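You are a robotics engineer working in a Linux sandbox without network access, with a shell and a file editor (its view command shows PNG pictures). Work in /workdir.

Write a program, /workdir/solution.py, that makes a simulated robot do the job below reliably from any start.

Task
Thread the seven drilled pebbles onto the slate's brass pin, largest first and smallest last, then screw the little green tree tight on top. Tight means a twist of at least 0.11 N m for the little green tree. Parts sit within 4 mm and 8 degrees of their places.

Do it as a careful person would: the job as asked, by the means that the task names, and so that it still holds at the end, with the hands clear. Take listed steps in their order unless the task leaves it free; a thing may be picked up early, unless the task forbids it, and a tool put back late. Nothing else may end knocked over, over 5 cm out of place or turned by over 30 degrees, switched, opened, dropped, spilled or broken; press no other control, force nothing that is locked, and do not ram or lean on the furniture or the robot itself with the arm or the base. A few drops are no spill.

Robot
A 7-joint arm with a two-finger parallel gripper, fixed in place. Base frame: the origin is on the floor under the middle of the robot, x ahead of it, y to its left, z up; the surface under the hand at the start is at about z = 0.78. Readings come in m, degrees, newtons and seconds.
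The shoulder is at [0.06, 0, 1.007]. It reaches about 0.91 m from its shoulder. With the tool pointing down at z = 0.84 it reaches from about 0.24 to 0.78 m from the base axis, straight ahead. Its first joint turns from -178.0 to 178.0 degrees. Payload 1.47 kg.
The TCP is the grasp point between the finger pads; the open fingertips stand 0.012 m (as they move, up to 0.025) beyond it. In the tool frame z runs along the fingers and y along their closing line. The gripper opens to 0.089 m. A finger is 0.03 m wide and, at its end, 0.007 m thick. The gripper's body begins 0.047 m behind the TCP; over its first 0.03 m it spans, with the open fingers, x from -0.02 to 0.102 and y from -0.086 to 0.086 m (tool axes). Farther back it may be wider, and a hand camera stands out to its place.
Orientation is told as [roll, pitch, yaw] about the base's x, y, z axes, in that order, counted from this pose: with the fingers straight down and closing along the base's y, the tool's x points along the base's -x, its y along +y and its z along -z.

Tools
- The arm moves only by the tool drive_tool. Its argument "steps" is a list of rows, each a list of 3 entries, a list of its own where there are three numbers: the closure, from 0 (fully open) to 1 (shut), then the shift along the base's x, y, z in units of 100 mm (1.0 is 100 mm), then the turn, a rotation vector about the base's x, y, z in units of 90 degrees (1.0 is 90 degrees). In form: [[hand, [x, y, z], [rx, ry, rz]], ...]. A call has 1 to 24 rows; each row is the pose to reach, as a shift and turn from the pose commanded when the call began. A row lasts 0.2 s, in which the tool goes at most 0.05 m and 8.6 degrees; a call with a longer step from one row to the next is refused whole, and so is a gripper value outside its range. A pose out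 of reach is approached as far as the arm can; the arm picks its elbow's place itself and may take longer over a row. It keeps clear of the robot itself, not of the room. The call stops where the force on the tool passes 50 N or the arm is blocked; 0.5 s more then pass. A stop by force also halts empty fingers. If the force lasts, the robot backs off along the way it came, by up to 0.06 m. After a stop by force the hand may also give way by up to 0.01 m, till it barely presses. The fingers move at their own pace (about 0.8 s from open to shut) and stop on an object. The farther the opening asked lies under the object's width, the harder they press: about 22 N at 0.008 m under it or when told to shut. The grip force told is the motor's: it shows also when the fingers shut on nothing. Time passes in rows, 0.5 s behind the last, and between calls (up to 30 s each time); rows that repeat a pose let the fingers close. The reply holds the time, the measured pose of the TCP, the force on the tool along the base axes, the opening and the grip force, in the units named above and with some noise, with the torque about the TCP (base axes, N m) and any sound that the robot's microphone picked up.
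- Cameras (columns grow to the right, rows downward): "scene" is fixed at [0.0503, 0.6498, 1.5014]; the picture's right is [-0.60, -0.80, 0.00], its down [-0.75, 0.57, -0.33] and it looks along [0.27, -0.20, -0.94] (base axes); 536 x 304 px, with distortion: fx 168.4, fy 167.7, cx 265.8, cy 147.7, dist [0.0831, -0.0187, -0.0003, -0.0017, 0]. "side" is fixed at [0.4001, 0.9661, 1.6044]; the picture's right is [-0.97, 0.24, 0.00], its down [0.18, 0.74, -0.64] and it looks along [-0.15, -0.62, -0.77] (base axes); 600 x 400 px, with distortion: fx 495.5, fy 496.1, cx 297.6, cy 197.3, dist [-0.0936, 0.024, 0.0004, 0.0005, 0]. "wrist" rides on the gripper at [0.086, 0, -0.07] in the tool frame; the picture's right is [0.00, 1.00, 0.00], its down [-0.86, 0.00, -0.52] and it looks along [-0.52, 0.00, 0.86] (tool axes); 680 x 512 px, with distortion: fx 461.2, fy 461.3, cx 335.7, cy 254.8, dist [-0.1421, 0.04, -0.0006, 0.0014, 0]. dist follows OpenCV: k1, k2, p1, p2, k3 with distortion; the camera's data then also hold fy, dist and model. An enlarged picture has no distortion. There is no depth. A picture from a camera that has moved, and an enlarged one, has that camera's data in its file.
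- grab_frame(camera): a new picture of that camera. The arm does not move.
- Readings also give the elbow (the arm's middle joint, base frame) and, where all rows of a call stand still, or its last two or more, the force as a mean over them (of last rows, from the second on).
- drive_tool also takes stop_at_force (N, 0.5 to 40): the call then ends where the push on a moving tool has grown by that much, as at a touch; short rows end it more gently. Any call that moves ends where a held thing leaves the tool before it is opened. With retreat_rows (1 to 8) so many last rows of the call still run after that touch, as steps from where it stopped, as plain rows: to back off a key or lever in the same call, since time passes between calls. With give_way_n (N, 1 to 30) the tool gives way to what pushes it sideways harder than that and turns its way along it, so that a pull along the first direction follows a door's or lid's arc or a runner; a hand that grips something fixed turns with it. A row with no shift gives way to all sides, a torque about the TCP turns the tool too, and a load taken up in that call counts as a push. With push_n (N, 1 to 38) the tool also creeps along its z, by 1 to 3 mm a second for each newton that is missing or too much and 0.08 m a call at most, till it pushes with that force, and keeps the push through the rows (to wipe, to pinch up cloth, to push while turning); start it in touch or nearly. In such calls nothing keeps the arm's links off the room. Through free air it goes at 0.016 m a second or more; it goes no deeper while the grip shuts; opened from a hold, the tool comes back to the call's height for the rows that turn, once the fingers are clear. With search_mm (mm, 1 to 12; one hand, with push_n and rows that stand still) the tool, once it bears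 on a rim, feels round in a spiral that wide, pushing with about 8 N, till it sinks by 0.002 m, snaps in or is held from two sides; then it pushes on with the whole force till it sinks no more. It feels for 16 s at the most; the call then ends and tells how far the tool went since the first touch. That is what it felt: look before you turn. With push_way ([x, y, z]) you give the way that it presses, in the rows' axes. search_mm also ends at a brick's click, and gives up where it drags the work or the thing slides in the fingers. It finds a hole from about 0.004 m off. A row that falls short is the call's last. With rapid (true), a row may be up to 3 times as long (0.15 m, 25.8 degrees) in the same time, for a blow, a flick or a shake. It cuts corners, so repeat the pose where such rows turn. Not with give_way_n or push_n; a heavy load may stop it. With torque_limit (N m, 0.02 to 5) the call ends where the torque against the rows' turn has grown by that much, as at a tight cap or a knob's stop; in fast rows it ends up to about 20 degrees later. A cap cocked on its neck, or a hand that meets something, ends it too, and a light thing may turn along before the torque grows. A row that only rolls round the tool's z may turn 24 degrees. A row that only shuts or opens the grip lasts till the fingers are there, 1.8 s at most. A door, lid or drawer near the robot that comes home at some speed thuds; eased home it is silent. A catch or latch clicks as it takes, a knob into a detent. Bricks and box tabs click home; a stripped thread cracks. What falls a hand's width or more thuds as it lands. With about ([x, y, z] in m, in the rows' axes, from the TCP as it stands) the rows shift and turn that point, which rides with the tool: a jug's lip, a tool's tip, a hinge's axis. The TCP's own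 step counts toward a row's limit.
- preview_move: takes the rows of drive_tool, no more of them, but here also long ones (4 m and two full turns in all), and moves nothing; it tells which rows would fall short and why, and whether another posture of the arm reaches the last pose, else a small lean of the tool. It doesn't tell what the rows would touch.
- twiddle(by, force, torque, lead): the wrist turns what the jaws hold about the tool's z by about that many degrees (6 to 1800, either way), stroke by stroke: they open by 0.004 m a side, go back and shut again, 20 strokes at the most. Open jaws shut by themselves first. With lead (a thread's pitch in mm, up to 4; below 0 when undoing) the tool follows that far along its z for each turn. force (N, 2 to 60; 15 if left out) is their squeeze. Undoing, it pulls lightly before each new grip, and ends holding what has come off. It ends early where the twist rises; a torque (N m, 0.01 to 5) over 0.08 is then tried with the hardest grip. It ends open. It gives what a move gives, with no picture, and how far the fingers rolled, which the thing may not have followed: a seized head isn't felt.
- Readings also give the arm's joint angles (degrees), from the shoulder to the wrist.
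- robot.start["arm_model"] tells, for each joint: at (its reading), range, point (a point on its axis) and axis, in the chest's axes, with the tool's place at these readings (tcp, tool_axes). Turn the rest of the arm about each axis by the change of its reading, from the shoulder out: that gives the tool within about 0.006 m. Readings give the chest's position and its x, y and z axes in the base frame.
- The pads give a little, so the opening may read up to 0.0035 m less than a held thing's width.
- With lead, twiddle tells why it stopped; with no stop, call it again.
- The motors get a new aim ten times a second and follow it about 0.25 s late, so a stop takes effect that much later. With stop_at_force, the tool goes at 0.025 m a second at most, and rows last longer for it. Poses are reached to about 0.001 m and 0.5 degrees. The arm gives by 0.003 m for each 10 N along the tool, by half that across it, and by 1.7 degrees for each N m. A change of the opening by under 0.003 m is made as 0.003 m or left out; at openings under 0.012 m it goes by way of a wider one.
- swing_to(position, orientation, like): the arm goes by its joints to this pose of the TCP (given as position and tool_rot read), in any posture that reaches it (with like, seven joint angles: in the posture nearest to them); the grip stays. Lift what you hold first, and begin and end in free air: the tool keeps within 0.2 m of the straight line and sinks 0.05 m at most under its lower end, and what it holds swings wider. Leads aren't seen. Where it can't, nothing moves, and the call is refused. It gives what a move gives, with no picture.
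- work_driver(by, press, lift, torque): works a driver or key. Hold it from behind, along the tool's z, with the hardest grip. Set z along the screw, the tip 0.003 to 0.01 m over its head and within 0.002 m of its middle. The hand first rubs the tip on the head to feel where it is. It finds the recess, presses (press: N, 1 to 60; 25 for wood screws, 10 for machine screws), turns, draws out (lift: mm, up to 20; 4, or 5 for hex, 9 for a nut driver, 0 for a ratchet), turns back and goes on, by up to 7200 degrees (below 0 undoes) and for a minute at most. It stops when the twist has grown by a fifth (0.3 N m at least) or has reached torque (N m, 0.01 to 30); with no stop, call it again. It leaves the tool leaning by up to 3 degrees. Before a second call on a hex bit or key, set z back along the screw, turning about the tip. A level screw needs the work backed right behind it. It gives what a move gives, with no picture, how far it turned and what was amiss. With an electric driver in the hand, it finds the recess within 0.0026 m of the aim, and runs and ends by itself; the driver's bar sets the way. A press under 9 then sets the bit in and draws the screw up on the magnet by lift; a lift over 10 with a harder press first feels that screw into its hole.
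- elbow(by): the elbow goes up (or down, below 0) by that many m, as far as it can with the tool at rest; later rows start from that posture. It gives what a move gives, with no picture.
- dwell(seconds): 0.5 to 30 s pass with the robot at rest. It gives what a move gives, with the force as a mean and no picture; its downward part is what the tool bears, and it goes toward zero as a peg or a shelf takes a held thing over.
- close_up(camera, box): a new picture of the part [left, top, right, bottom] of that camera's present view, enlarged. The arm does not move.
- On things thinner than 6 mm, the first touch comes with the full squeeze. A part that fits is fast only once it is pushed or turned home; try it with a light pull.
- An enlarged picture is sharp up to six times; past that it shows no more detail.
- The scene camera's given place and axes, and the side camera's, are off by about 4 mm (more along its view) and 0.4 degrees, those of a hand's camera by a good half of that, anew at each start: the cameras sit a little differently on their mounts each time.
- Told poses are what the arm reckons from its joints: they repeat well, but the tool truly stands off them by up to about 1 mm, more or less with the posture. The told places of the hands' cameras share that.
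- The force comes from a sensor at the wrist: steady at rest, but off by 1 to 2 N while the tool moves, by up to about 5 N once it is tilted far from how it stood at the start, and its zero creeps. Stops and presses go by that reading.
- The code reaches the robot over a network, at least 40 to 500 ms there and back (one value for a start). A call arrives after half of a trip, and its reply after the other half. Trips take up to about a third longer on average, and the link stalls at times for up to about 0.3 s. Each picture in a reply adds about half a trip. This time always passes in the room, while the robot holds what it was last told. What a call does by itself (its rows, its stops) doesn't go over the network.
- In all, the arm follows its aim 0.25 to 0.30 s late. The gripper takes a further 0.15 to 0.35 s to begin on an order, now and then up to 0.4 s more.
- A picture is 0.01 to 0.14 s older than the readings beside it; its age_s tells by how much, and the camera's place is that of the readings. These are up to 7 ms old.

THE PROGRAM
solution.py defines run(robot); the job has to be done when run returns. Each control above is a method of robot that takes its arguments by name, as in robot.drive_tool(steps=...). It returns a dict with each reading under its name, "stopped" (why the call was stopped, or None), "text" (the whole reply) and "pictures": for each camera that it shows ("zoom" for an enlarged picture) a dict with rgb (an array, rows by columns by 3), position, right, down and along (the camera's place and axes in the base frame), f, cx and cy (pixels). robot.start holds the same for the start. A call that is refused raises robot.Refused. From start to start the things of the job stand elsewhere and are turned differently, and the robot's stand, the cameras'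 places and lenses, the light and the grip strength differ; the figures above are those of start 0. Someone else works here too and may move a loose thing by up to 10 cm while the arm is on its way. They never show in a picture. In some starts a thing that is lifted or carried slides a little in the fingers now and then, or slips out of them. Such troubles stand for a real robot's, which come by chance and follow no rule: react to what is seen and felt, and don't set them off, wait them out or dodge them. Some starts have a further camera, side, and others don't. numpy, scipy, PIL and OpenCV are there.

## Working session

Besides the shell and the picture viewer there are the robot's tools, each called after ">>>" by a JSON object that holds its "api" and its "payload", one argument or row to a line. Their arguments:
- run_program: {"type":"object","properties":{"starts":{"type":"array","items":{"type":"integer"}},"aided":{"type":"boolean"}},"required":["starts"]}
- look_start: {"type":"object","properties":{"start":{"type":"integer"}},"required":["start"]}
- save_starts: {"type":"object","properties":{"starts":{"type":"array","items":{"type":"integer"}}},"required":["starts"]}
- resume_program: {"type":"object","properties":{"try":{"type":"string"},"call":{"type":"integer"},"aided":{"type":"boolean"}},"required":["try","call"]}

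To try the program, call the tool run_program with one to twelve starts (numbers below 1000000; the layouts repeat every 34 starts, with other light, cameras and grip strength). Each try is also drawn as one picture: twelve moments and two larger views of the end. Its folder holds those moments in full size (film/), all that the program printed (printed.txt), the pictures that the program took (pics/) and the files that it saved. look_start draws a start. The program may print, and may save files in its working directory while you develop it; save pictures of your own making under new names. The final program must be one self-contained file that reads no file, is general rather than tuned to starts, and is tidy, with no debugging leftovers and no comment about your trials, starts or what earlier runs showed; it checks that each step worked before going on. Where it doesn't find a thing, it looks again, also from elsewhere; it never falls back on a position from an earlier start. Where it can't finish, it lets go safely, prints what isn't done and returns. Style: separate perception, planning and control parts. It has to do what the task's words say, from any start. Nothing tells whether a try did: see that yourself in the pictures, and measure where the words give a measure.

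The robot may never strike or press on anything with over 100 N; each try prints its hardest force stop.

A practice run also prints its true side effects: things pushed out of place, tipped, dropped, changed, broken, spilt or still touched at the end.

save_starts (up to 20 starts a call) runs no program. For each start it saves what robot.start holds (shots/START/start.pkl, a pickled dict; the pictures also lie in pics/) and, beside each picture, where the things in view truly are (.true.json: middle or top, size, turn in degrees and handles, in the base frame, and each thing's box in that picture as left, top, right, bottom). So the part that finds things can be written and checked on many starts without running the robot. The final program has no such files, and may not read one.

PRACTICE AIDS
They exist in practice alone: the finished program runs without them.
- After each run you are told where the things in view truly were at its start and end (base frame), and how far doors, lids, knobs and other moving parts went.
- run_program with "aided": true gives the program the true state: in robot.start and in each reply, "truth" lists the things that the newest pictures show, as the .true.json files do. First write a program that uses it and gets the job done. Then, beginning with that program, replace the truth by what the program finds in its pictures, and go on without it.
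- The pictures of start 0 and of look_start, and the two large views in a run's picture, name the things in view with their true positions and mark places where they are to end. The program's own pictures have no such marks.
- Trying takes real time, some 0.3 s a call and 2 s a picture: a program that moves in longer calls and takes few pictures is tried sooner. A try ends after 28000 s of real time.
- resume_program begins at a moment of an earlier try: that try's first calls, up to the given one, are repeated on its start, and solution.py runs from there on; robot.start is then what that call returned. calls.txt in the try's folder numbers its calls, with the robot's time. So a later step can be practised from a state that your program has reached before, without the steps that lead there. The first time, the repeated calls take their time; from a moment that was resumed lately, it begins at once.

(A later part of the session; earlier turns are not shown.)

View /workdir/dev/a.jpg

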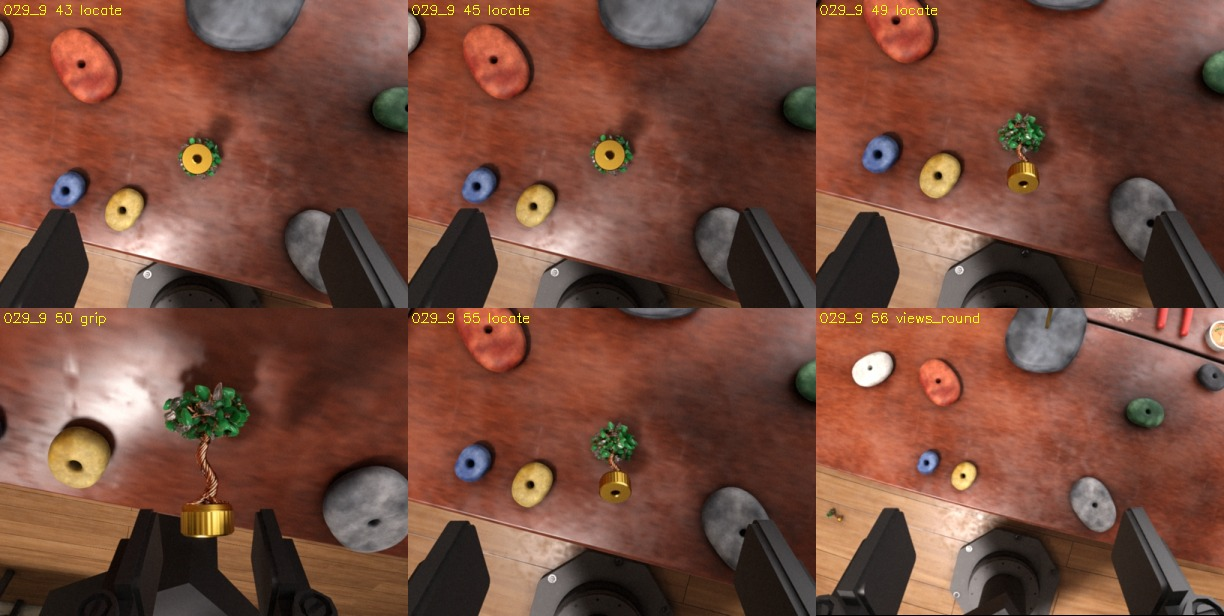

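```bash
cd /workdir && wc -l src/*.py && cat dev/build.sh && cat src/head.py src/a_facts.py src/b_geometry.py
```

```text
   57 src/a_facts.py
  121 src/b_geometry.py
  580 src/c_perception.py
  282 src/d_planning.py
  168 src/e_control.py
  496 src/f_job.py
    9 src/head.py
 1713 total
#!/bin/bash
cd /workdir
if [ "$1" = final ]; then cat src/head.py src/[a-z]_*.py | grep -v -E '^\s*dbg(_[a-z]+)?\(' > solution.py
else cat src/head.py dev/quiet.py src/[a-z]_*.py > solution.py; fi
python3 -m py_compile solution.py && wc -l solution.py
"""Threads seven drilled pebbles onto the slate's pin and screws the little tree on top."""
from dataclasses import dataclass, replace
from itertools import product

import cv2
import numpy as np
from scipy import ndimage
from scipy.optimize import least_squares
from scipy.spatial.transform import Rotation

# ---------------------------------------------------------------- the things of the job

BENCH_Z = 0.78
SLATE_TOP = BENCH_Z + 0.0235
SLATE_RADIUS = 0.072
PIN_TOP = BENCH_Z + 0.1545
PIN_RADIUS = 0.003
HOLE_RADIUS = 0.00375
NUT_RADIUS, NUT_LENGTH = 0.0127, 0.015
CROWN_RADIUS, CROWN_AT = 0.022, 0.0515     # the crown's middle lies that far from the nut's
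TREE_LENGTH = 0.070
NUT_ENTRY = 0.0065          # the nut slides that far onto the pin before its thread takes
TREE = "tree"
TREE_SLOPE = 10.0           # a lying tree rests on its nut and its wider crown

# The wire coiler on the same bench, as columns (along its mandrel, toward its back, height, radius) counted from the
# middle of its plate: the crank with its handle, which hangs out over the bench, then the mandrel and the spool.
COILER = ([(along, -0.041, 0.143, 0.017) for along in (0.085, 0.097, 0.11, 0.122)]
          + [(along, -0.041, 0.10, 0.02) for along in (-0.07, -0.035, 0, 0.035, 0.065)] + [(0, 0.03, 0.09, 0.04)])


def oval_radius(length, width, angle):
    """The radius of a pebble's outline, a slightly squared ellipse, at an angle (degrees) from its long axis."""
    a = np.radians(angle)
    return (np.abs(2 * np.cos(a) / length) ** 2.3 + np.abs(2 * np.sin(a) / width) ** 2.3) ** (-1 / 2.3)


@dataclass(frozen=True)
class Kind:
    """One of the pebbles; tint is (log red/green, log blue/green)."""
    name: str
    length: float
    width: float
    height: float
    tint: tuple

    def radius(self, angle):
        """Distance from the hole to the outline, at an angle (degrees) from the long axis."""
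        return oval_radius(self.length, self.width, angle)

    def extent(self, angle):
        """Width between two jaws that close along that angle from the long axis."""
        around = np.arange(0, 360, 3.0)
        return float(2 * (self.radius(around) * np.cos(np.radians(around - angle))).max())


KINDS = (                   # largest first
    Kind("grey", 0.085, 0.0564, 0.019, (0.05, -0.03)),
    Kind("red", 0.076, 0.0515, 0.018, (0.76, -0.33)),
    Kind("white", 0.066, 0.0465, 0.018, (0.06, -0.07)),
    Kind("green", 0.057, 0.0415, 0.017, (-0.30, -0.32)),
    Kind("black", 0.050, 0.0369, 0.017, (0.05, -0.01)),
    Kind("yellow", 0.042, 0.0319, 0.016, (0.22, -0.60)),
    Kind("blue", 0.035, 0.0273, 0.016, (-0.10, 0.30)),
)

# ---------------------------------------------------------------- geometry

UP = np.array([0.0, 0.0, 1.0])
TOOL_DOWN = np.diag([-1.0, 1.0, -1.0])
FULL_OPENING = 0.0887


def heading(degrees):
    """Level unit vector that points to this azimuth."""
    a = np.radians(degrees)
    return np.array([np.cos(a), np.sin(a), 0.0])


def azimuth(vector):
    return float(np.degrees(np.arctan2(vector[1], vector[0])))


def wrap(degrees, period=360.0):
    return (degrees + period / 2) % period - period / 2


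def at_height(point, z):
    return np.array([point[0], point[1], z])


def level_distance(a, b):
    return float(np.hypot(a[0] - b[0], a[1] - b[1]))


def tool_axes(az, lean):
    """Tool axes with the camera's side to azimuth az and the fingers leaning that way.

    The jaws' closing line stays level at every lean.
    """
    t = np.radians(lean)
    z = heading(az) * np.sin(t) - UP * np.cos(t)
    x = heading(az) * np.cos(t) + UP * np.sin(t)
    return np.stack([x, np.cross(z, x), z], axis=1)


def attitude_of(axes):
    """Azimuth and lean of tool axes, as tool_axes takes them."""
    az = azimuth([-axes[1, 1], axes[0, 1]])
    return az, float(np.degrees(np.arctan2(axes[:, 2] @ heading(az), -axes[2, 2])))


def axes_of(tool_rot):
    return Rotation.from_euler("xyz", tool_rot, degrees=True).as_matrix() @ TOOL_DOWN


def tool_rot_of(axes):
    return Rotation.from_matrix(axes @ TOOL_DOWN).as_euler("xyz", degrees=True)


def fingertip(opening):
    """How far the fingertips stand beyond the TCP; the fingers swing on 55 mm links."""
    return np.sqrt(0.055 ** 2 - (opening / 2 - 0.009) ** 2) - 0.0299


class Kinematics:
    """The arm's joints as the robot tells them, in the base frame."""

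    def __init__(self, start):
        model = start["arm_model"]
        chest, turn = np.array(start["chest position"]), np.array(start["chest axes"])
        self.at = np.array(model["at"])
        self.low, self.high = np.array(model["range"]).T
        self.points = chest + np.array(model["point"]) @ turn
        self.axes = np.array(model["axis"]) @ turn
        self.axes /= np.linalg.norm(self.axes, axis=1, keepdims=True)
        self.tcp = chest + np.array(model["tcp"]) @ turn
        self.tool = axes_of(start["tool_rot"])
        self.shoulder = self.points[0]

    def radial(self, point):
        """Azimuth of a point as seen from the shoulder."""
        return azimuth(point - self.shoulder)

    def forward(self, joints):
        """TCP, tool axes, and each joint's point and axis."""
        turns = Rotation.from_rotvec(self.axes * np.radians(joints - self.at)[:, None]).as_matrix()
        turn, shift = np.eye(3), np.zeros(3)
        points, axes = np.empty((7, 3)), np.empty((7, 3))
        for i in range(7):
            points[i], axes[i] = turn @ self.points[i] + shift, turn @ self.axes[i]
            turn = turn @ turns[i]
            shift = points[i] - turn @ self.points[i]
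        return turn @ self.tcp + shift, turn @ self.tool, points, axes

    def solve(self, tcp, axes, seed, margin=8.0):
        """Joint angles near seed for this pose, or None."""
        joints = np.array(seed, float)
        weight = np.array([1, 1, 0.35, 1, 1, 1, 1])
        for _ in range(40):
            place, tool, points, lines = self.forward(joints)
            miss = np.r_[tcp - place, 0.2 * Rotation.from_matrix(axes @ tool.T).as_rotvec()]
            if np.linalg.norm(miss) < 3e-4:
                return joints
            jacobian = np.vstack([np.cross(lines, place - points).T, 0.2 * lines.T]) * weight
            step = weight * (jacobian.T @ np.linalg.solve(jacobian @ jacobian.T + 1e-4 * np.eye(6), miss))
            step *= min(1.0, 0.4 / np.abs(step).max())
            joints = np.clip(joints + np.degrees(step), self.low + margin, self.high - margin)
        return None

    def postures(self, tcp, az, lean):
        """Elbow-up postures for this pose, the least strained first."""
        axes = tool_axes(az, lean)
        wrist = self.radial(tcp - 0.25 * axes[:, 2])
        aside = wrap(az - wrist)
        found = []
        for roll, bend in ((0, 50), (0, -30), (70, 50), (-70, 50), (70, -50), (-70, -50)):
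            joints = self.solve(tcp, axes, [wrist, 10, 0, 115, roll, bend, np.clip(-aside - roll, -160, 160)])
            if joints is not None and all(np.abs(joints - other).max() > 25 for other in found):
                found.append(joints)
        return sorted(found, key=self.strain)

    def strain(self, joints):
        """Grows toward the joints' ends, with a swung-out elbow and with a stretched arm."""
        room = np.minimum(joints - self.low, self.high - joints)
        return float((np.maximum(0, 35 - room) ** 2).sum() / 500 + (joints[2] / 60) ** 2
                     + (joints[4] / 120) ** 2 + (max(0, 55 - joints[3]) / 20) ** 2)
```

```bash
cd /workdir && cat src/d_planning.py
```

```text
# ---------------------------------------------------------------- planning

THREAD_LEAN = 49.0      # the camera looks down the held pebble's hole; the pin passes between it and the palm
JAW_ROOM = 0.016        # the jaws come down that much wider than the thing
HEADROOM = 0.028        # the hand travels that high over the tallest of the job's things


@dataclass
class Pose:
    tcp: np.ndarray
    az: float
    lean: float

    @property
    def axes(self):
        return tool_axes(self.az, self.lean)

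    def at(self, z):
        return Pose(at_height(self.tcp, z), self.az, self.lean)


def pose_with(offset, point, az, lean):
    """The pose that brings a point of the hand (offset, in the tool frame) to point."""
    return Pose(point - tool_axes(az, lean) @ offset, az, lean)


@dataclass
class Grasp:
    pose: Pose
    width: float
    fits_pin: bool          # False where the thing can only be taken to a handier place
    joints: np.ndarray = None   # the posture at travelling height

    @property
    def opening(self):
        return min(FULL_OPENING, self.width + JAW_ROOM)

    def resembles(self, other):
        return (self.pose.lean == other.pose.lean and abs(wrap(self.pose.az - other.pose.az)) < 25
                and level_distance(self.pose.tcp, other.pose.tcp) < 0.02)

    def following(self, before, after):
        """This grasp, made for a thing seen as before, on the same thing seen as after."""
        turn = after.yaw - before.yaw
        tcp = after.place + Rotation.from_euler("z", turn, degrees=True).apply(self.pose.tcp - before.place)
        return replace(self, pose=Pose(tcp, self.pose.az + turn, self.pose.lean))


def hand_spheres(opening):
    """Spheres (x, y, z, radius in the tool frame) that cover the hand."""
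    half, tip = opening / 2, fingertip(opening)
    one_side = [(x, half + 0.004, tip - back, 0.005) for x in (-0.011, 0, 0.011) for back in (0.004, 0.016, 0.028)]
    one_side += [(0, half + 0.010, tip - 0.038, 0.015), (0, half + 0.028, -0.05, 0.018),
                 (0, half / 2 + 0.042, -0.077, 0.022), (0.004, 0.02, -0.072, 0.028),
                 (-0.044, 0.012, -0.094, 0.016), (-0.044, 0.012, -0.112, 0.016)]
    middle = [(0, 0, -0.11, 0.04), (0, 0, -0.15, 0.042), (0, 0, -0.195, 0.046), (0, 0, -0.245, 0.056),
              (0.055, 0, -0.10, 0.016), (0.094, 0, -0.083, 0.025)]
    return np.array(middle + [(x, side * y, z, r) for x, y, z, r in one_side for side in (1, -1)])


def lowest(tcp, axes, spheres):
    return float((tcp[2] + spheres[:, :3] @ axes[2] - spheres[:, 3]).min())


def pebble_grasp(pebble, az, lean):
    """The pads' lower corners just clear the floor, and the pads hold the pebble's girth at its middle."""
    width = pebble.kind.extent(az + 90 - pebble.yaw)
    slope, girth = np.radians(max(abs(lean), 0.1)), pebble.kind.height / 2 - 0.001
    behind = girth * np.tan(slope)
    ahead = min(girth / np.tan(slope), 0.03 / np.cos(slope) - behind)
    side = 1 if lean >= 0 else -1
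    corner = at_height(pebble.place, BENCH_Z + 0.0015) - side * (ahead - behind) / 2 * heading(az)
    pose = pose_with(np.array([-0.015 * side, 0, fingertip(width) - 0.0005]), corner, az, lean)
    return Grasp(pose, width, lean == THREAD_LEAN)


def pebble_grasps(pebble):
    """Ways to take a pebble, each with a cost."""
    for lean, cost in ((THREAD_LEAN, 0), (25, 5), (0, 5), (-20, 5.5)):
        for turn in (0, 180) + ((90, 270) if pebble.kind.length < 0.08 else ()):
            for skew in (0,) if turn % 180 else (0, -8, 8):
                grasp = pebble_grasp(pebble, pebble.yaw + turn + skew, lean)
                yield cost + 1.5 * bool(turn % 180) + 0.6 * bool(skew), grasp


def tree_grasp(tree, az, lean, fits_pin):
    """The fingertips just clear the floor; for the pin, the nut's free end lies at the pads' edge."""
    x, slope = -0.0085 if fits_pin else 0.0, np.radians(lean)
    deepest = 0.015 * abs(np.sin(slope)) + fingertip(2 * NUT_RADIUS) * np.cos(slope)
    under_tcp = BENCH_Z + 0.0008 + deepest - tree.nut[2]
    nut = np.array([x, 0, (x * np.sin(slope) + under_tcp) / np.cos(slope)])
    return Grasp(pose_with(nut, tree.nut, az, lean), 2 * NUT_RADIUS, fits_pin)


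def tree_grasps(tree):
    """Ways to take the tree by its nut, each with a cost; only with the crown ahead can it be turned upright."""
    for lean, cost in ((-10, 0), (-20, 0.7), (0, 1.0)):
        yield cost, tree_grasp(tree, tree.yaw, lean, True)
    for turn, skew, lean in product((0, 180), (0, -20, 20, -33, 33), (-30, -15, 10, 30)):
        if abs(skew) < 30 or lean != (30 if turn else -30):         # else a finger would lean on the crown
            grasp = tree_grasp(tree, tree.yaw + turn + skew, lean, False)
            yield 5 + abs(skew) / 40 + abs(lean) / 60, replace(grasp, width=grasp.width + 0.002 * bool(skew))


class Planner:
    """Chooses grasps, postures and ways for the scene as it is known."""

    def __init__(self, kinematics, scene):
        self.kinematics, self.scene = kinematics, scene
        self.tried = []             # grasps already tried on the thing at hand
        self.drags = 0              # how often that thing has been drawn clear

    def travel_height(self, pose):
        """Height of the TCP at which the hand, so turned, passes over all of the job's things."""
        return self.scene.top() + HEADROOM - lowest(np.zeros(3), pose.axes, hand_spheres(0.03))

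    def crowding(self, pose, opening, columns):
        """Cost of the hand's nearness to things and clutter when it comes down to pose; infinite if it hits."""
        spheres = hand_spheres(opening)
        centres, radii = pose.tcp + spheres[:, :3] @ pose.axes.T, spheres[:, 3]
        gap = 1.0
        for x, y, top, radius in columns:
            aside = np.maximum(0, np.hypot(centres[:, 0] - x, centres[:, 1] - y) - radius)
            gap = min(gap, (np.hypot(aside, np.maximum(0, centres[:, 2] - top)) - radii).min())
        low = centres[:, 2] - radii < BENCH_Z + 0.145
        room = (self.scene.ground.room_at(centres) - radii)[low].min(initial=1.0)
        if gap < 0:
            return np.inf
        return 3 * max(0, 1 - gap / 0.012) ** 2 + 4 * max(0, 1 - room / 0.065) ** 2

    def reach_down(self, pose, joints):
        """(cost, posture at travelling height) of the best way to go straight down to pose and up again."""
        best = (np.inf, None)
        heights = np.linspace(pose.tcp[2], max(pose.tcp[2], self.travel_height(pose)), 4)[1:]
        for posture in self.kinematics.postures(pose.tcp, pose.az, pose.lean)[:3]:
            strain = self.kinematics.strain(posture)
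            for z in heights:
                posture = self.kinematics.solve(at_height(pose.tcp, z), pose.axes, posture)
                if posture is None:
                    break
                strain = max(strain, self.kinematics.strain(posture))
            else:
                cost = strain + np.abs(posture - joints).sum() / 600
                best = min(best, (cost, posture), key=lambda option: option[0])
        return best

    def cheapest(self, options, joints):
        """Of (cost, pose, result) options, the result that costs least with the arm's strain, and its posture."""
        best = (np.inf, None, None)
        for cost, pose, result in sorted(options, key=lambda option: option[0]):
            if cost >= best[0]:
                break
            strain, posture = self.reach_down(pose, joints)
            if cost + strain < best[0]:
                best = (cost + strain, result, posture)
        dbg('   cheapest %.2f' % best[0])
        return best[1:]

    def is_overhung(self, thing):
        """Whether a thing would meet a fixture as it is lifted."""
        return any(level_distance(column, fixture) < column[3] + fixture[3]
                   for column, fixture in product(thing.columns(), self.scene.ground.fixtures))

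    def grasp(self, thing, joints):
        """The best way to take a loose thing; None if it has to be drawn clear first."""
        failures = sum(level_distance(grasp.pose.tcp, thing.place) < 0.035 for grasp in self.tried)
        if failures >= (3 if thing.sure else 1) or self.is_overhung(thing):
            return None
        columns = self.scene.obstacles(but=thing.name)
        options = []
        for cost, grasp in tree_grasps(thing) if thing.name == TREE else pebble_grasps(thing):
            cost += self.crowding(grasp.pose, grasp.opening, columns) + 2.5 * sum(map(grasp.resembles, self.tried))
            options.append((cost, grasp.pose, grasp))
        grasp, posture = self.cheapest(options, joints)
        return grasp and replace(grasp, joints=posture)

    def bench_spots(self):
        """Places that are surely on the bench: where things have lain, and halfway between those."""
        places = self.scene.bench_places
        return [(a + b) / 2 for i, a in enumerate(places) for b in places[:i + 1]]

    def room_round(self, spot):
        """Level distance from a spot to the nearest thing."""
        gaps = [level_distance(spot, column) - column[3] for column in self.scene.obstacles()]
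        return min(*gaps, self.scene.ground.room_at(spot))

    def drag(self, stray, joints):
        """Pose, posture over it and stroke with which the shut fingertips draw a stray toward free bench."""
        def awkwardness(az):
            landing = stray.place + stray.stroke * heading(az)
            astray = min(level_distance(landing, spot) for spot in self.bench_spots())
            rolling = 0 if stray.edge is None else np.cos(np.radians(az - stray.edge)) ** 2
            return astray + 2 * max(0, 0.06 - self.room_round(landing)) + 0.15 * rolling

        stroke = stray.stroke * heading(sorted(range(0, 360, 30), key=awkwardness)[self.drags % 3])
        columns = self.scene.obstacles()
        options = []
        for az, lean in product(range(0, 360, 30), (0, 25, 45, 60)):
            corner = np.array([-0.015 if lean else 0, 0, fingertip(0)])
            poses = [pose_with(corner, at_height(stray.place, SLATE_TOP + 0.005) + share * stroke, az, lean)
                     for share in (0, 0.5, 1)]
            farthest = max(poses, key=lambda pose: level_distance(pose.tcp, self.kinematics.shoulder))
            options.append((max(self.crowding(pose, 0, columns) for pose in poses) + lean / 60, farthest, poses[0]))
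        return *self.cheapest(options, joints), stroke

    def over_pin(self, offset, lean, z, opening, joints):
        """Pose and posture for lowering the hand's point offset down the pin to height z.

        The hand stays turned aside from the arm, whose wrist would otherwise stand straight.
        """
        pin, columns, options = self.scene.pin, self.scene.loose_columns() + self.scene.ground.fixtures, []
        for side, aside in product((1, -1), (35, 50, 65, 85, 105)):
            pose = pose_with(offset, at_height(pin, z), self.kinematics.radial(pin) + side * aside, lean)
            options.append((self.crowding(pose, opening, columns) + max(0, aside - 65) / 40, pose, pose))
        return self.cheapest(options, joints)

    def sighting(self, pose, mount, past):
        """Pose, shifted so that the camera sees the pin's tip right behind the point past (tool frame)."""
        eye, ray = pose.tcp + pose.axes @ mount, pose.axes @ (past - mount)
        seen = eye + ray * (self.scene.pin[2] - eye[2]) / ray[2]
        return Pose(pose.tcp + self.scene.pin - seen, pose.az, pose.lean)

    def set_down(self, grasp, joints):
        """Pose and posture that put the held thing on a free place, from which it is easily taken again."""
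        columns = self.scene.obstacles()
        options = []
        for spot in self.bench_spots():
            room = self.room_round(spot)
            awkward = (abs(level_distance(spot, self.kinematics.shoulder) - 0.52) / 0.12) ** 2
            for aside in (-40, 40) if room > 0.05 else ():
                pose = Pose(at_height(spot, grasp.pose.tcp[2]), self.kinematics.radial(spot) + aside, grasp.pose.lean)
                again = Pose(at_height(spot, BENCH_Z + 0.027), pose.az, THREAD_LEAN)
                cost = sum(self.crowding(each, grasp.opening, columns) for each in (pose, again))
                options.append((cost + awkward + 30 * max(0, 0.1 - room), pose, pose))
        return self.cheapest(options, joints)

    def strokes(self, z):
        """First pose, posture over it and angle of the strokes that turn the crown, at height z; or None."""
        middle = at_height(self.scene.pin, z)
        radial = self.kinematics.radial(middle)
        best = (np.inf, None)
        for lean, sweep in product((0, 12, 24, 36, 48), (96, 64)):
            for posture in self.kinematics.postures(middle, radial, lean)[:1]:
                ends = [self.kinematics.solve(middle, tool_axes(radial + side * sweep / 2, lean), posture)
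                        for side in (1, -1)]
                pose = Pose(middle, radial + sweep / 2, lean)
                over = pose.at(self.travel_height(pose))
                ends.append(None if ends[0] is None else self.kinematics.solve(over.tcp, over.axes, ends[0]))
                if all(end is not None for end in ends):
                    cost = max(map(self.kinematics.strain, ends)) + lean / 24 + 200 / sweep
                    best = min(best, (cost, (pose, ends[2], sweep)), key=lambda option: option[0])
        return best[1]

    def route(self, start, goal, spheres, floor, stray, depth=3):
        """Postures to swing through, so that the hand stays over floor and within stray of the straight way."""
        poses = [self.kinematics.forward(start + share * (goal - start))[:2] for share in np.linspace(0, 1, 11)]
        places = np.array([tcp for tcp, _ in poses])
        lows = [lowest(tcp, axes, spheres) for tcp, axes in poses]
        off_line = np.linalg.norm(places - np.linspace(places[0], places[-1], 11), axis=1).max()
        clear = min(lows) > min(floor, lows[0] - 0.003, lows[-1] - 0.003)
        sinks = min(places[0, 2], places[-1, 2]) - places[:, 2].min()
        if clear and off_line < stray and sinks < 0.035:
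            return [goal]
        if depth == 0:
            return [goal] if clear else None
        halfway, axes = (places[0] + places[-1]) / 2, poses[5][1]
        for rise in (0.02, 0.08):
            point = halfway + max(0, floor + rise - lowest(halfway, axes, spheres)) * UP
            middle = self.kinematics.solve(point, axes, (start + goal) / 2)
            first = middle is not None and self.route(start, middle, spheres, floor, stray, depth - 1)
            second = first and self.route(middle, goal, spheres, floor, stray, depth - 1)
            if second:
                return first + second
        return None

    def hub(self, point):
        """A high, easy posture on this point's side of the robot."""
        radial = self.kinematics.radial(point)
        tcp = at_height(self.kinematics.shoulder, 1.08) + 0.48 * heading(radial)
        return self.kinematics.postures(tcp, radial, 15)[0]
```

```bash
cd /workdir && cat src/f_job.py
```

```text
# ---------------------------------------------------------------- the job

LOOK_DOWN = 31.2        # at this lean the wrist camera looks straight down
ROUND_CROWN = 2 * CROWN_RADIUS + 0.012      # the jaws' opening between strokes
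MOST_TURN = 2500        # degrees; the thread is shorter
TIGHT = 0.17            # N m, with a margin over what is asked


class GiveUp(Exception):
    """The job can't be finished."""


class Job:
    def __init__(self, robot):
        self.robot = robot
        self.kinematics = Kinematics(robot.start)
        self.arm = Arm(robot)
        self.camera = Camera(robot, self.arm)
        self.scene = Scene(self.kinematics.shoulder)
        self.planner = Planner(self.kinematics, self.scene)
        self.tight = False

    def do(self):
        self.persist(self.survey)
        self.persist(self.calibrate)
        for kind in KINDS:
            self.persist(self.thread, kind)
        self.persist(self.fit_tree)

    def persist(self, step, *arguments):
        """Repeats a step till it works, each time from a free hand and a known slate."""
        self.planner.tried, self.planner.drags = [], 0
        for _ in range(16):
            try:
                dbg('==', step.__name__, *[a.name for a in arguments])
                self.free_hand()
                if self.scene.pin_lost:
                    self.find_slate()
                return step(*arguments)
            except (Trouble, self.robot.Refused) as trouble:
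                dbg('!! trouble:', trouble)
                reason = trouble
        raise GiveUp(reason)

    # -------- getting about

    def rise(self):
        """Straight up to travelling height."""
        goal = at_height(self.arm.tcp, self.planner.travel_height(self.arm.pose))
        if self.arm.tcp[2] < goal[2] - 0.003 and not self.arm.move(goal, step=0.03):
            posture = self.kinematics.solve(goal, self.arm.axes, self.arm.joints, margin=2.0)
            risen = posture is not None and self.swing(posture)
            if not risen and self.arm.tcp[2] < goal[2] - HEADROOM + 0.008:
                raise Trouble("the hand can't rise")

    def travel(self, pose, posture):
        """Over all things to a pose in free air, by way of easy postures if need be."""
        self.rise()
        if not self.arm.held and self.arm.closure > 0:
            self.arm.jaws(FULL_OPENING)
        exact = self.kinematics.solve(pose.tcp, pose.axes, posture)
        posture = posture if exact is None else exact
        for hubs in ([], [self.arm.tcp], [pose.tcp], [self.arm.tcp, pose.tcp]):
            if all(self.swing_through(self.planner.hub(point)) for point in hubs) and self.swing_through(posture, pose):
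                return
        raise Trouble("the arm found no way")

    def swing_through(self, posture, pose=None):
        way = self.planner.route(self.arm.joints, posture, hand_spheres(self.arm.opening),
                                 self.scene.top() + 0.018, 0.04 if self.arm.held else 0.12)
        dbg('!! no route' if way is None else '   route %d' % len(way))
        return way is not None and all(self.swing(joints, pose if joints is way[-1] else None) for joints in way)

    def swing(self, joints, pose=None, halvings=4):
        """To a posture, in shorter swings where the robot refuses a long one; False if it refuses those too."""
        try:
            self.arm.swing(*((pose.tcp, pose.axes) if pose else self.kinematics.forward(joints)[:2]), joints)
            return True
        except self.robot.Refused:
            dbg('!! refused', halvings)
            return (halvings > 0 and self.swing((self.arm.joints + joints) / 2, None, halvings - 1)
                    and self.swing(joints, pose, halvings - 1))

    def aim_camera(self, place, aside=0.0, lean=LOOK_DOWN):
        """Brings the camera to a place, the hand turned aside from the arm; False if that can't be done."""
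        pose = pose_with(self.camera.mount, place, self.kinematics.radial(place) + aside, lean)
        for posture in self.kinematics.postures(pose.tcp, pose.az, pose.lean)[:1]:
            try:
                self.travel(pose, posture)
                return True
            except Trouble:
                pass
        return False

    def look_down_on(self, point, height):
        """Brings the camera over a point, or as near to that as the arm reaches; False if that can't be done."""
        inward = -heading(self.kinematics.radial(point))
        return any(self.aim_camera(at_height(point, height) + shift * inward) for shift in (0, 0.06, -0.06, 0.12))

    # -------- looking

    def overviews(self, focus):
        """Views from above, in a fan round the robot; each next pair lies nearest to the azimuth focus()."""
        columns = [focus() + 30 * k for k in range(-5, 7)]
        for _ in range(7):
            column = min(columns, key=lambda az: abs(wrap(az - focus())))
            columns.remove(column)
            out = level_distance(self.arm.tcp, self.kinematics.shoulder) > 0.56
            for radius in (0.72, 0.48) if out else (0.48, 0.72):
                if self.aim_camera(at_height(self.kinematics.shoulder, 1.2) + radius * heading(column)):
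                    yield self.camera.whole()

    def survey(self):
        """Finds the slate, the pebbles and the tree, and maps the clutter round them."""
        scene, start, slate = self.scene, self.kinematics.radial(self.arm.tcp), (0.0, None)

        def sure():
            return [thing for thing in scene.loose.values() if thing.sure]

        def focus():
            return self.kinematics.radial(np.mean([thing.place for thing in sure()], axis=0)) if sure() else start

        for count, view in enumerate(self.overviews(focus), 1):
            scene.ground.add(view)
            scene.note(view, view.position, 0.38)
            slate = max([slate] + find_slates(view, view.position, 0.38), key=lambda found: found[0])
            found, least = (sure(), 1.1) if count < 8 else (scene.loose, 0.8)
            if len(found) == len(scene.wanted()) and slate[0] > least and count % 2 == 0 and count >= 4:
                break
        if slate[1] is None:
            raise GiveUp("the slate is nowhere to be seen")
        scene.pin = slate[1]
        dbg('   slate', slate)
        scene.bench_places = [thing.place for thing in sure()] + [at_height(scene.pin, BENCH_Z)]
        scene.ground.mark_clutter(scene.cairn_columns() + [column for thing in sure() for column in thing.columns()])

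    def calibrate(self):
        """Measures how the camera sits on the hand, and the pin's place, from looks at the pin's tip."""
        scene, sightings = self.scene, []
        for aside, lean, height, offset in ((0, LOOK_DOWN, 0.25, 0.06), (45, 20, 0.16, 0), (45, 49, 0.17, 0.04),
                                            (45, 49, 0.17, -0.04), (-45, 49, 0.17, 0), (-45, 20, 0.19, -0.05)):
            place = scene.pin + height * UP + offset * heading(self.kinematics.radial(scene.pin) + aside + 90)
            if self.aim_camera(place, aside, lean):
                self.arm.feel()
                view = self.sight_pin(0.012 if sightings else 0.02)
                sightings.append((view, scene.pin))
        if len(sightings) < 4:
            raise Trouble("the pin can't be seen from enough sides")
        *self.camera.correction, scene.pin = fit_mount(sightings)
        dbg('   pin', scene.pin)

    def sight_pin(self, half=0.006):
        """Updates the pin's place from a close look, which it returns."""
        view = self.camera.close_up(self.scene.pin, half + 0.006)
        tip = find_pin(view, self.scene.pin, half)
        self.scene.pin_lost = tip is None
        if tip is None:
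            raise Trouble("the pin isn't where it was")
        dbg('   pin moved', (tip - self.scene.pin) * 1000)
        self.scene.pin = tip
        return view

    def views_round(self, point):
        """Views from above: first over point, then in a fan."""
        if self.aim_camera(at_height(point, 1.2)):
            yield self.camera.whole()
        yield from self.overviews(lambda: self.kinematics.radial(point))

    def find_slate(self):
        """Looks for the slate again, first where it stood."""
        height = self.scene.pin[2]
        for view in self.views_round(self.scene.pin):
            for _, place in sorted(find_slates(view, view.position, 0.3), key=lambda found: -found[0]):
                self.scene.pin = at_height(place, height)
                try:
                    if self.look_down_on(place, height + 0.24):
                        return self.sight_pin(0.028)
                except Trouble:
                    continue
        raise GiveUp("the slate is nowhere to be seen")

    def leads(self, name):
        """Places where a thing may be: first where it lay, then what the views round there suggest."""
        scene = self.scene
        if name in scene.loose:
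            yield scene.loose[name].place
        for view in self.views_round(scene.last_seen.get(name, scene.pin)):
            yield from (thing.place for thing in scene.note(view, view.position, 0.38) if thing.name == name)
            yield from (stray.place for stray in scene.strays(view, view.position, 0.3, name))

    def locate(self, name):
        """A thing as a look straight down on it shows it: lying ready to be taken, or as a stray."""
        scene, looked = self.scene, []
        for place in self.leads(name):
            if all(level_distance(place, other) > 0.03 for other in looked) and self.look_down_on(place, 1.1):
                looked.append(place)
                scene.loose.pop(name, None)
                view = self.camera.close_up(place, 0.13)
                scene.note(view, place, 0.13)
                if name in scene.loose:
                    return scene.loose[name]
                for stray in scene.strays(view, place, 0.1, name):
                    return stray
        raise GiveUp(f"the {name} one is nowhere to be seen")

    # -------- taking and putting down

    def take(self, name):
        """Grips a loose thing so that it can go onto the pin, and gives it as it lay."""
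        thing = self.locate(name)
        grasp = None if isinstance(thing, Stray) else self.planner.grasp(thing, self.arm.joints)
        if grasp is None:
            self.scene.loose.pop(name, None)
            self.scene.last_seen[name] = thing.place
            self.draw_clear(thing if isinstance(thing, Stray) else Stray(thing.place))
            raise Trouble("it lies awkwardly")
        dbg('   grasp', grasp.pose.tcp, 'aside %.0f lean %.0f width %.4f' % (wrap(grasp.pose.az - self.kinematics.radial(grasp.pose.tcp)), grasp.pose.lean, grasp.width), np.round(grasp.joints))
        self.planner.tried.append(grasp)
        thing = self.grip(thing, grasp)
        if not grasp.fits_pin:
            raise Trouble("it has to be taken anew at a handier place")
        return thing

    def draw_clear(self, stray):
        """Lays the shut fingertips on a stray and draws it aside, so that it topples or slides free."""
        arm = self.arm
        pose, posture, stroke = self.planner.drag(stray, arm.joints)
        self.planner.drags += 1
        dbg('!! drag', stray, pose, stroke)
        if pose is None:
            raise Trouble("there is no way to get at it")
        self.travel(pose.at(self.planner.travel_height(pose)), posture)
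        arm.jaws(0.0)
        if arm.move(pose.tcp + 0.065 * UP, step=0.005, stop_at_force=3):
            arm.move(pose.tcp - 0.018 * UP, step=0.002, stop_at_force=2)
        arm.wipe(stroke, 3)
        self.rise()

    def grip(self, thing, grasp):
        """Goes down to a thing and shuts the jaws on it; gives it as last seen, for the pin from close by."""
        arm = self.arm
        self.travel(grasp.pose.at(self.planner.travel_height(grasp.pose)), grasp.joints)
        arm.jaws(grasp.opening)
        arm.go(grasp.pose.tcp + 0.06 * UP, step=0.006, stop_at_force=4)
        if grasp.fits_pin:
            seen = thing.found_again(self.camera.close_up(thing.place, 0.075))
            dbg_thing(thing.name, seen)
            if seen is None or level_distance(seen.place, thing.place) > 0.012 or abs(seen.yaw - thing.yaw) > 20:
                raise Trouble("it isn't where it was")
            thing, grasp = seen, grasp.following(thing, seen)
        arm.go(grasp.pose.at(grasp.pose.tcp[2] + 0.05), step=0.01)
        arm.go(grasp.pose, step=0.005, stop_at_force=4)
        arm.jaws(grasp.width - 0.009)
        if abs(arm.opening - grasp.width) > 0.005:
            raise Trouble("the jaws didn't close on it")
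        del self.scene.loose[thing.name]
        arm.held = grasp
        arm.set_jaws(0.0)
        return thing

    def free_hand(self):
        """Sets what the hand holds down on a free place, else where it lay, and loosens the jaws."""
        arm, grasp = self.arm, self.arm.held
        if grasp:
            self.rise()
            pose, posture = self.planner.set_down(grasp, arm.joints)
            if pose is None:
                pose, posture = grasp.pose, grasp.joints
            self.travel(pose.at(self.planner.travel_height(pose)), posture)
            arm.move(pose.tcp - 0.001 * UP, step=0.005, stop_at_force=5)
            self.scene.last_seen[self.scene.wanted()[0]] = pose.tcp
        if arm.reading["grip_force"] > 3:
            self.let_go()

    def let_go(self):
        self.arm.held = None
        self.arm.jaws(self.arm.opening + JAW_ROOM)

    # -------- onto the pin

    def carry_to_pin(self, bottom, lean, landing, past):
        """Carries the held thing beside the pin and measures the pin there.

        bottom is the thing's underside and past a point next to it, both in the tool frame.
        """
        self.rise()
        pose, posture = self.planner.over_pin(bottom, lean, landing, self.arm.held.opening, self.arm.joints)
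        if pose is None:
            raise Trouble("the pin is out of reach")
        self.travel(self.planner.sighting(pose.at(self.planner.travel_height(pose)), self.camera.mount, past), posture)
        self.arm.feel()
        self.sight_pin()

    def slide_down(self, bottom, landing):
        """Lowers the held thing, easing off where it rubs sideways; gives the height at which it stops."""
        arm, stalls = self.arm, 0
        free_force = arm.feel()
        for _ in range(40):
            before = arm.point(bottom)[2]
            depth = self.scene.pin[2] - before
            drop = min(0.008 if depth < 0.022 else 0.035, before - landing + 0.006)
            force = 3.5 + (2.5 * stalls if depth > 0.009 else 0)
            stopped = not arm.move(arm.tcp - drop * UP, step=0.002 if depth < 0.022 else 0.005, rest=2,
                                   stop_at_force=force)
            height, push = arm.point(bottom)[2], arm.force - free_force
            dbg('   slide depth %.1f to land %.1f' % (1000 * (self.scene.pin[2] - height), 1000 * (height - landing)), push)
            stalls = stalls + 1 if stopped and before - height < 0.001 else 0
            if stalls == (3 if depth > 0.009 else 1) or height < landing + (0.002 if stopped else -0.004):
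                break
            sideways = np.hypot(*push[:2])
            if sideways > 0.9:
                arm.go(arm.tcp + 0.0005 * at_height(push, 0) / sideways)
        return height

    def thread(self, kind):
        """Puts a pebble onto the stack; one that got lost may have fallen down the pin already."""
        scene = self.scene
        lost = kind.name in scene.last_seen and kind.name not in scene.loose
        if not (lost and self.is_threaded(kind)):
            self.lower_onto_pin(self.take(kind.name))
            self.let_go()
            self.rise()
            self.arm.jaws(FULL_OPENING)
            if self.uppermost(kind) not in (kind, None):
                raise Trouble("the pebble doesn't lie on the stack")
        scene.stacked.append(kind)

    def is_threaded(self, kind):
        if not self.look_down_on(self.scene.pin, self.scene.pin[2] + 0.16):
            return False
        self.sight_pin(0.012)
        return self.uppermost(kind) is kind

    def uppermost(self, expected):
        """The kind of pebble that the camera, over the pin, sees on top of the stack; None if it sees none."""
        level = self.scene.level()
        view = self.camera.close_up(at_height(self.scene.pin, level), 0.055)
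        pebble = match_outline(view, at_height(self.scene.pin, level + expected.height), level)
        dbg('   on the stack', expected.name, pebble and (pebble.kind.name, round(pebble.score, 2)))
        return pebble and pebble.kind

    def lower_onto_pin(self, pebble):
        arm, kind, landing = self.arm, pebble.kind, self.scene.level()
        bottom = arm.offset(at_height(pebble.place, BENCH_Z)) * [1, 0, 1]
        front = (kind.extent(arm.pose.az - pebble.yaw) / 2 + 0.012) * heading(arm.pose.az) + kind.height / 2 * UP
        front = arm.axes.T @ front
        for _ in range(3):
            self.carry_to_pin(bottom, THREAD_LEAN, landing, bottom + front)
            bottom = self.line_up(bottom)
            if abs(self.slide_down(bottom, landing) - landing - 0.002) < 0.010:
                return
            dbg('!! not down')
        raise Trouble("the pebble doesn't go down the pin")

    def line_up(self, bottom):
        """Holds the hole's lower end just over the pin, and gives where in the hand a look down it shows it."""
        arm, pin = self.arm, self.scene.pin
        for look in range(5):
            view = self.camera.close_up(arm.point(bottom), 0.024)
            seen = find_hole(view, arm.point(bottom))
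            if seen is None:
                break
            bottom, before = view.in_hand(seen), bottom
            dbg('   hole shift %.1f off pin' % (1000 * np.linalg.norm(bottom - before)), (arm.point(bottom) - pin)[:2] * 1000)
            if look > 0 and np.linalg.norm(bottom - before) < 0.0013:
                return bottom
            arm.bring(bottom, at_height(pin, arm.point(bottom)[2]))
            arm.bring(bottom, pin + 0.013 * UP, step=0.005)
        raise Trouble("the held pebble's hole isn't to be seen")

    # -------- the tree

    def fit_tree(self):
        if not self.scene.tree_on_pin:
            self.seat_tree()
        self.screw_tree()

    def seat_tree(self):
        """Turns the tree upright and stands its nut on the pin's end."""
        arm, scene = self.arm, self.scene
        tree = self.take(TREE)
        base = arm.offset(tree.along(-NUT_LENGTH / 2)) * [1, 0, 1]
        lean = arm.pose.lean + 90 - TREE_SLOPE
        back = -tool_axes(0, lean).T @ heading(0)
        self.carry_to_pin(base, lean, scene.pin[2] - NUT_ENTRY, base + (NUT_RADIUS + 0.007) * back)
        way = heading(arm.pose.az)
        for along in (0, 0, 0.0015, -0.0015, 0.003, -0.003):
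            view = self.camera.close_up(arm.point(base), 0.025)
            seen = find_held_nut(view, arm.point(base), arm.pose.az)
            if seen is None:
                raise Trouble("the held nut isn't to be seen")
            base = view.in_hand(seen) * [1, 0, 1]
            arm.bring(base, at_height(scene.pin, arm.point(base)[2]) + along * way)
            height = self.slide_down(base, scene.pin[2] - NUT_ENTRY - 0.003)
            if self.feels_caught(way):
                break
            base = base + (scene.pin[2] - height) * arm.axes.T @ UP     # it stood on the pin's tip
            arm.go(arm.tcp + 0.012 * UP)
        else:
            raise Trouble("the nut didn't go onto the pin")
        arm.held = None
        arm.jaws(2 * CROWN_RADIUS + JAW_ROOM)
        scene.tree_on_pin = True
        arm.go(arm.tcp - 0.06 * way, step=0.02)

    def feels_caught(self, way):
        """Whether the held nut, lifted a little, meets the pin to both sides; if so it is left in the middle."""
        arm = self.arm
        arm.go(arm.tcp + 0.002 * UP)
        start, free_force, ends = arm.tcp, arm.feel(), []
        for side in (1, -1):
            stopped = not arm.move(start + side * 0.003 * way, step=0.0005, rest=2, stop_at_force=2)
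            push = -side * (arm.force - free_force) @ way
            dbg('   probe', side, stopped, round(push, 1), (arm.measured()[0] - start) @ way * 1000)
            if not stopped and push < 1.2:
                return False
            ends.append(arm.tcp)
        arm.go(np.mean(ends, axis=0))
        arm.move(arm.tcp - 0.002 * UP, step=0.0005, stop_at_force=2)
        return True

    def screw_tree(self):
        """Turns the tree by its crown, stroke by stroke, till it is tight."""
        arm, scene = self.arm, self.scene
        plan = self.planner.strokes(scene.pin[2] - NUT_ENTRY + NUT_LENGTH / 2 + CROWN_AT - 0.002)
        if plan is None:
            raise GiveUp("the tree's crown is out of reach")
        pose, posture, sweep = plan
        dbg('   strokes lean', pose.lean, sweep)
        self.travel(pose.at(self.planner.travel_height(pose)), posture)
        if not shows_crown(self.camera.close_up(pose.tcp, 0.05), pose.tcp):
            scene.tree_on_pin = False
            scene.last_seen[TREE] = scene.pin
            raise Trouble("the tree doesn't stand on the pin")
        arm.set_jaws(ROUND_CROWN + 0.01)
        arm.go(pose, step=0.005, stop_at_force=4)
        seated = False
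        for _ in range(MOST_TURN // sweep):
            if seated:
                self.tight, seated = self.tighten(pose, sweep)
            else:
                self.grip_crown()
                seated = not arm.move(Pose(pose.tcp - 0.0004 * UP, pose.az - sweep, pose.lean), torque_limit=0.09)
            arm.jaws(ROUND_CROWN)
            arm.move(pose)
            if self.tight:
                return
        raise GiveUp("the tree doesn't come tight")

    def grip_crown(self):
        self.arm.jaws(0.0)
        if abs(self.arm.opening - 2 * CROWN_RADIUS) > 0.006:
            raise Trouble("the jaws didn't close on the crown")

    def tighten(self, pose, sweep):
        """One stroke in small steps, bearing down so that the slate stays; gives (tight, seated)."""
        arm = self.arm
        free_twist = arm.twist(5)
        self.grip_crown()
        pressed = pose.tcp - 0.004 * UP
        arm.go(pressed)
        for turn in range(8, sweep + 1, 8):
            arm.go(Pose(pressed, pose.az - turn, pose.lean), turn=4)
            twist = arm.twist(3) - free_twist
            dbg('   twist %.3f turn %.0f' % (twist, turn), arm.force)
            if twist > TIGHT:
                return True, True
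        return False, twist > 0.03

    def withdraw(self):
        """Puts down what the hand holds, if need be right where it is, and leaves the hand high over all things."""
        for attempt in range(4):
            try:
                if self.arm.held and attempt >= 2:
                    self.arm.move(at_height(self.arm.tcp, BENCH_Z), step=0.005, stop_at_force=4)
                    self.let_go()
                self.free_hand()
                self.rise()
                self.swing_through(self.planner.hub(self.arm.tcp))
                return
            except (Trouble, self.robot.Refused) as trouble:
                print(f"While withdrawing, {trouble}.")


def run(robot):
    job = Job(robot)
    try:
        job.do()
        print("Done: the pebbles are on the pin and the tree is tight.")
    except GiveUp as reason:
        missing = ", ".join(job.scene.wanted()) or "nothing"
        print(f"Not done, as {reason}. Not on the pin: {missing}. The tree is not screwed tight.")
    job.withdraw()
    dbg_end(job)
```

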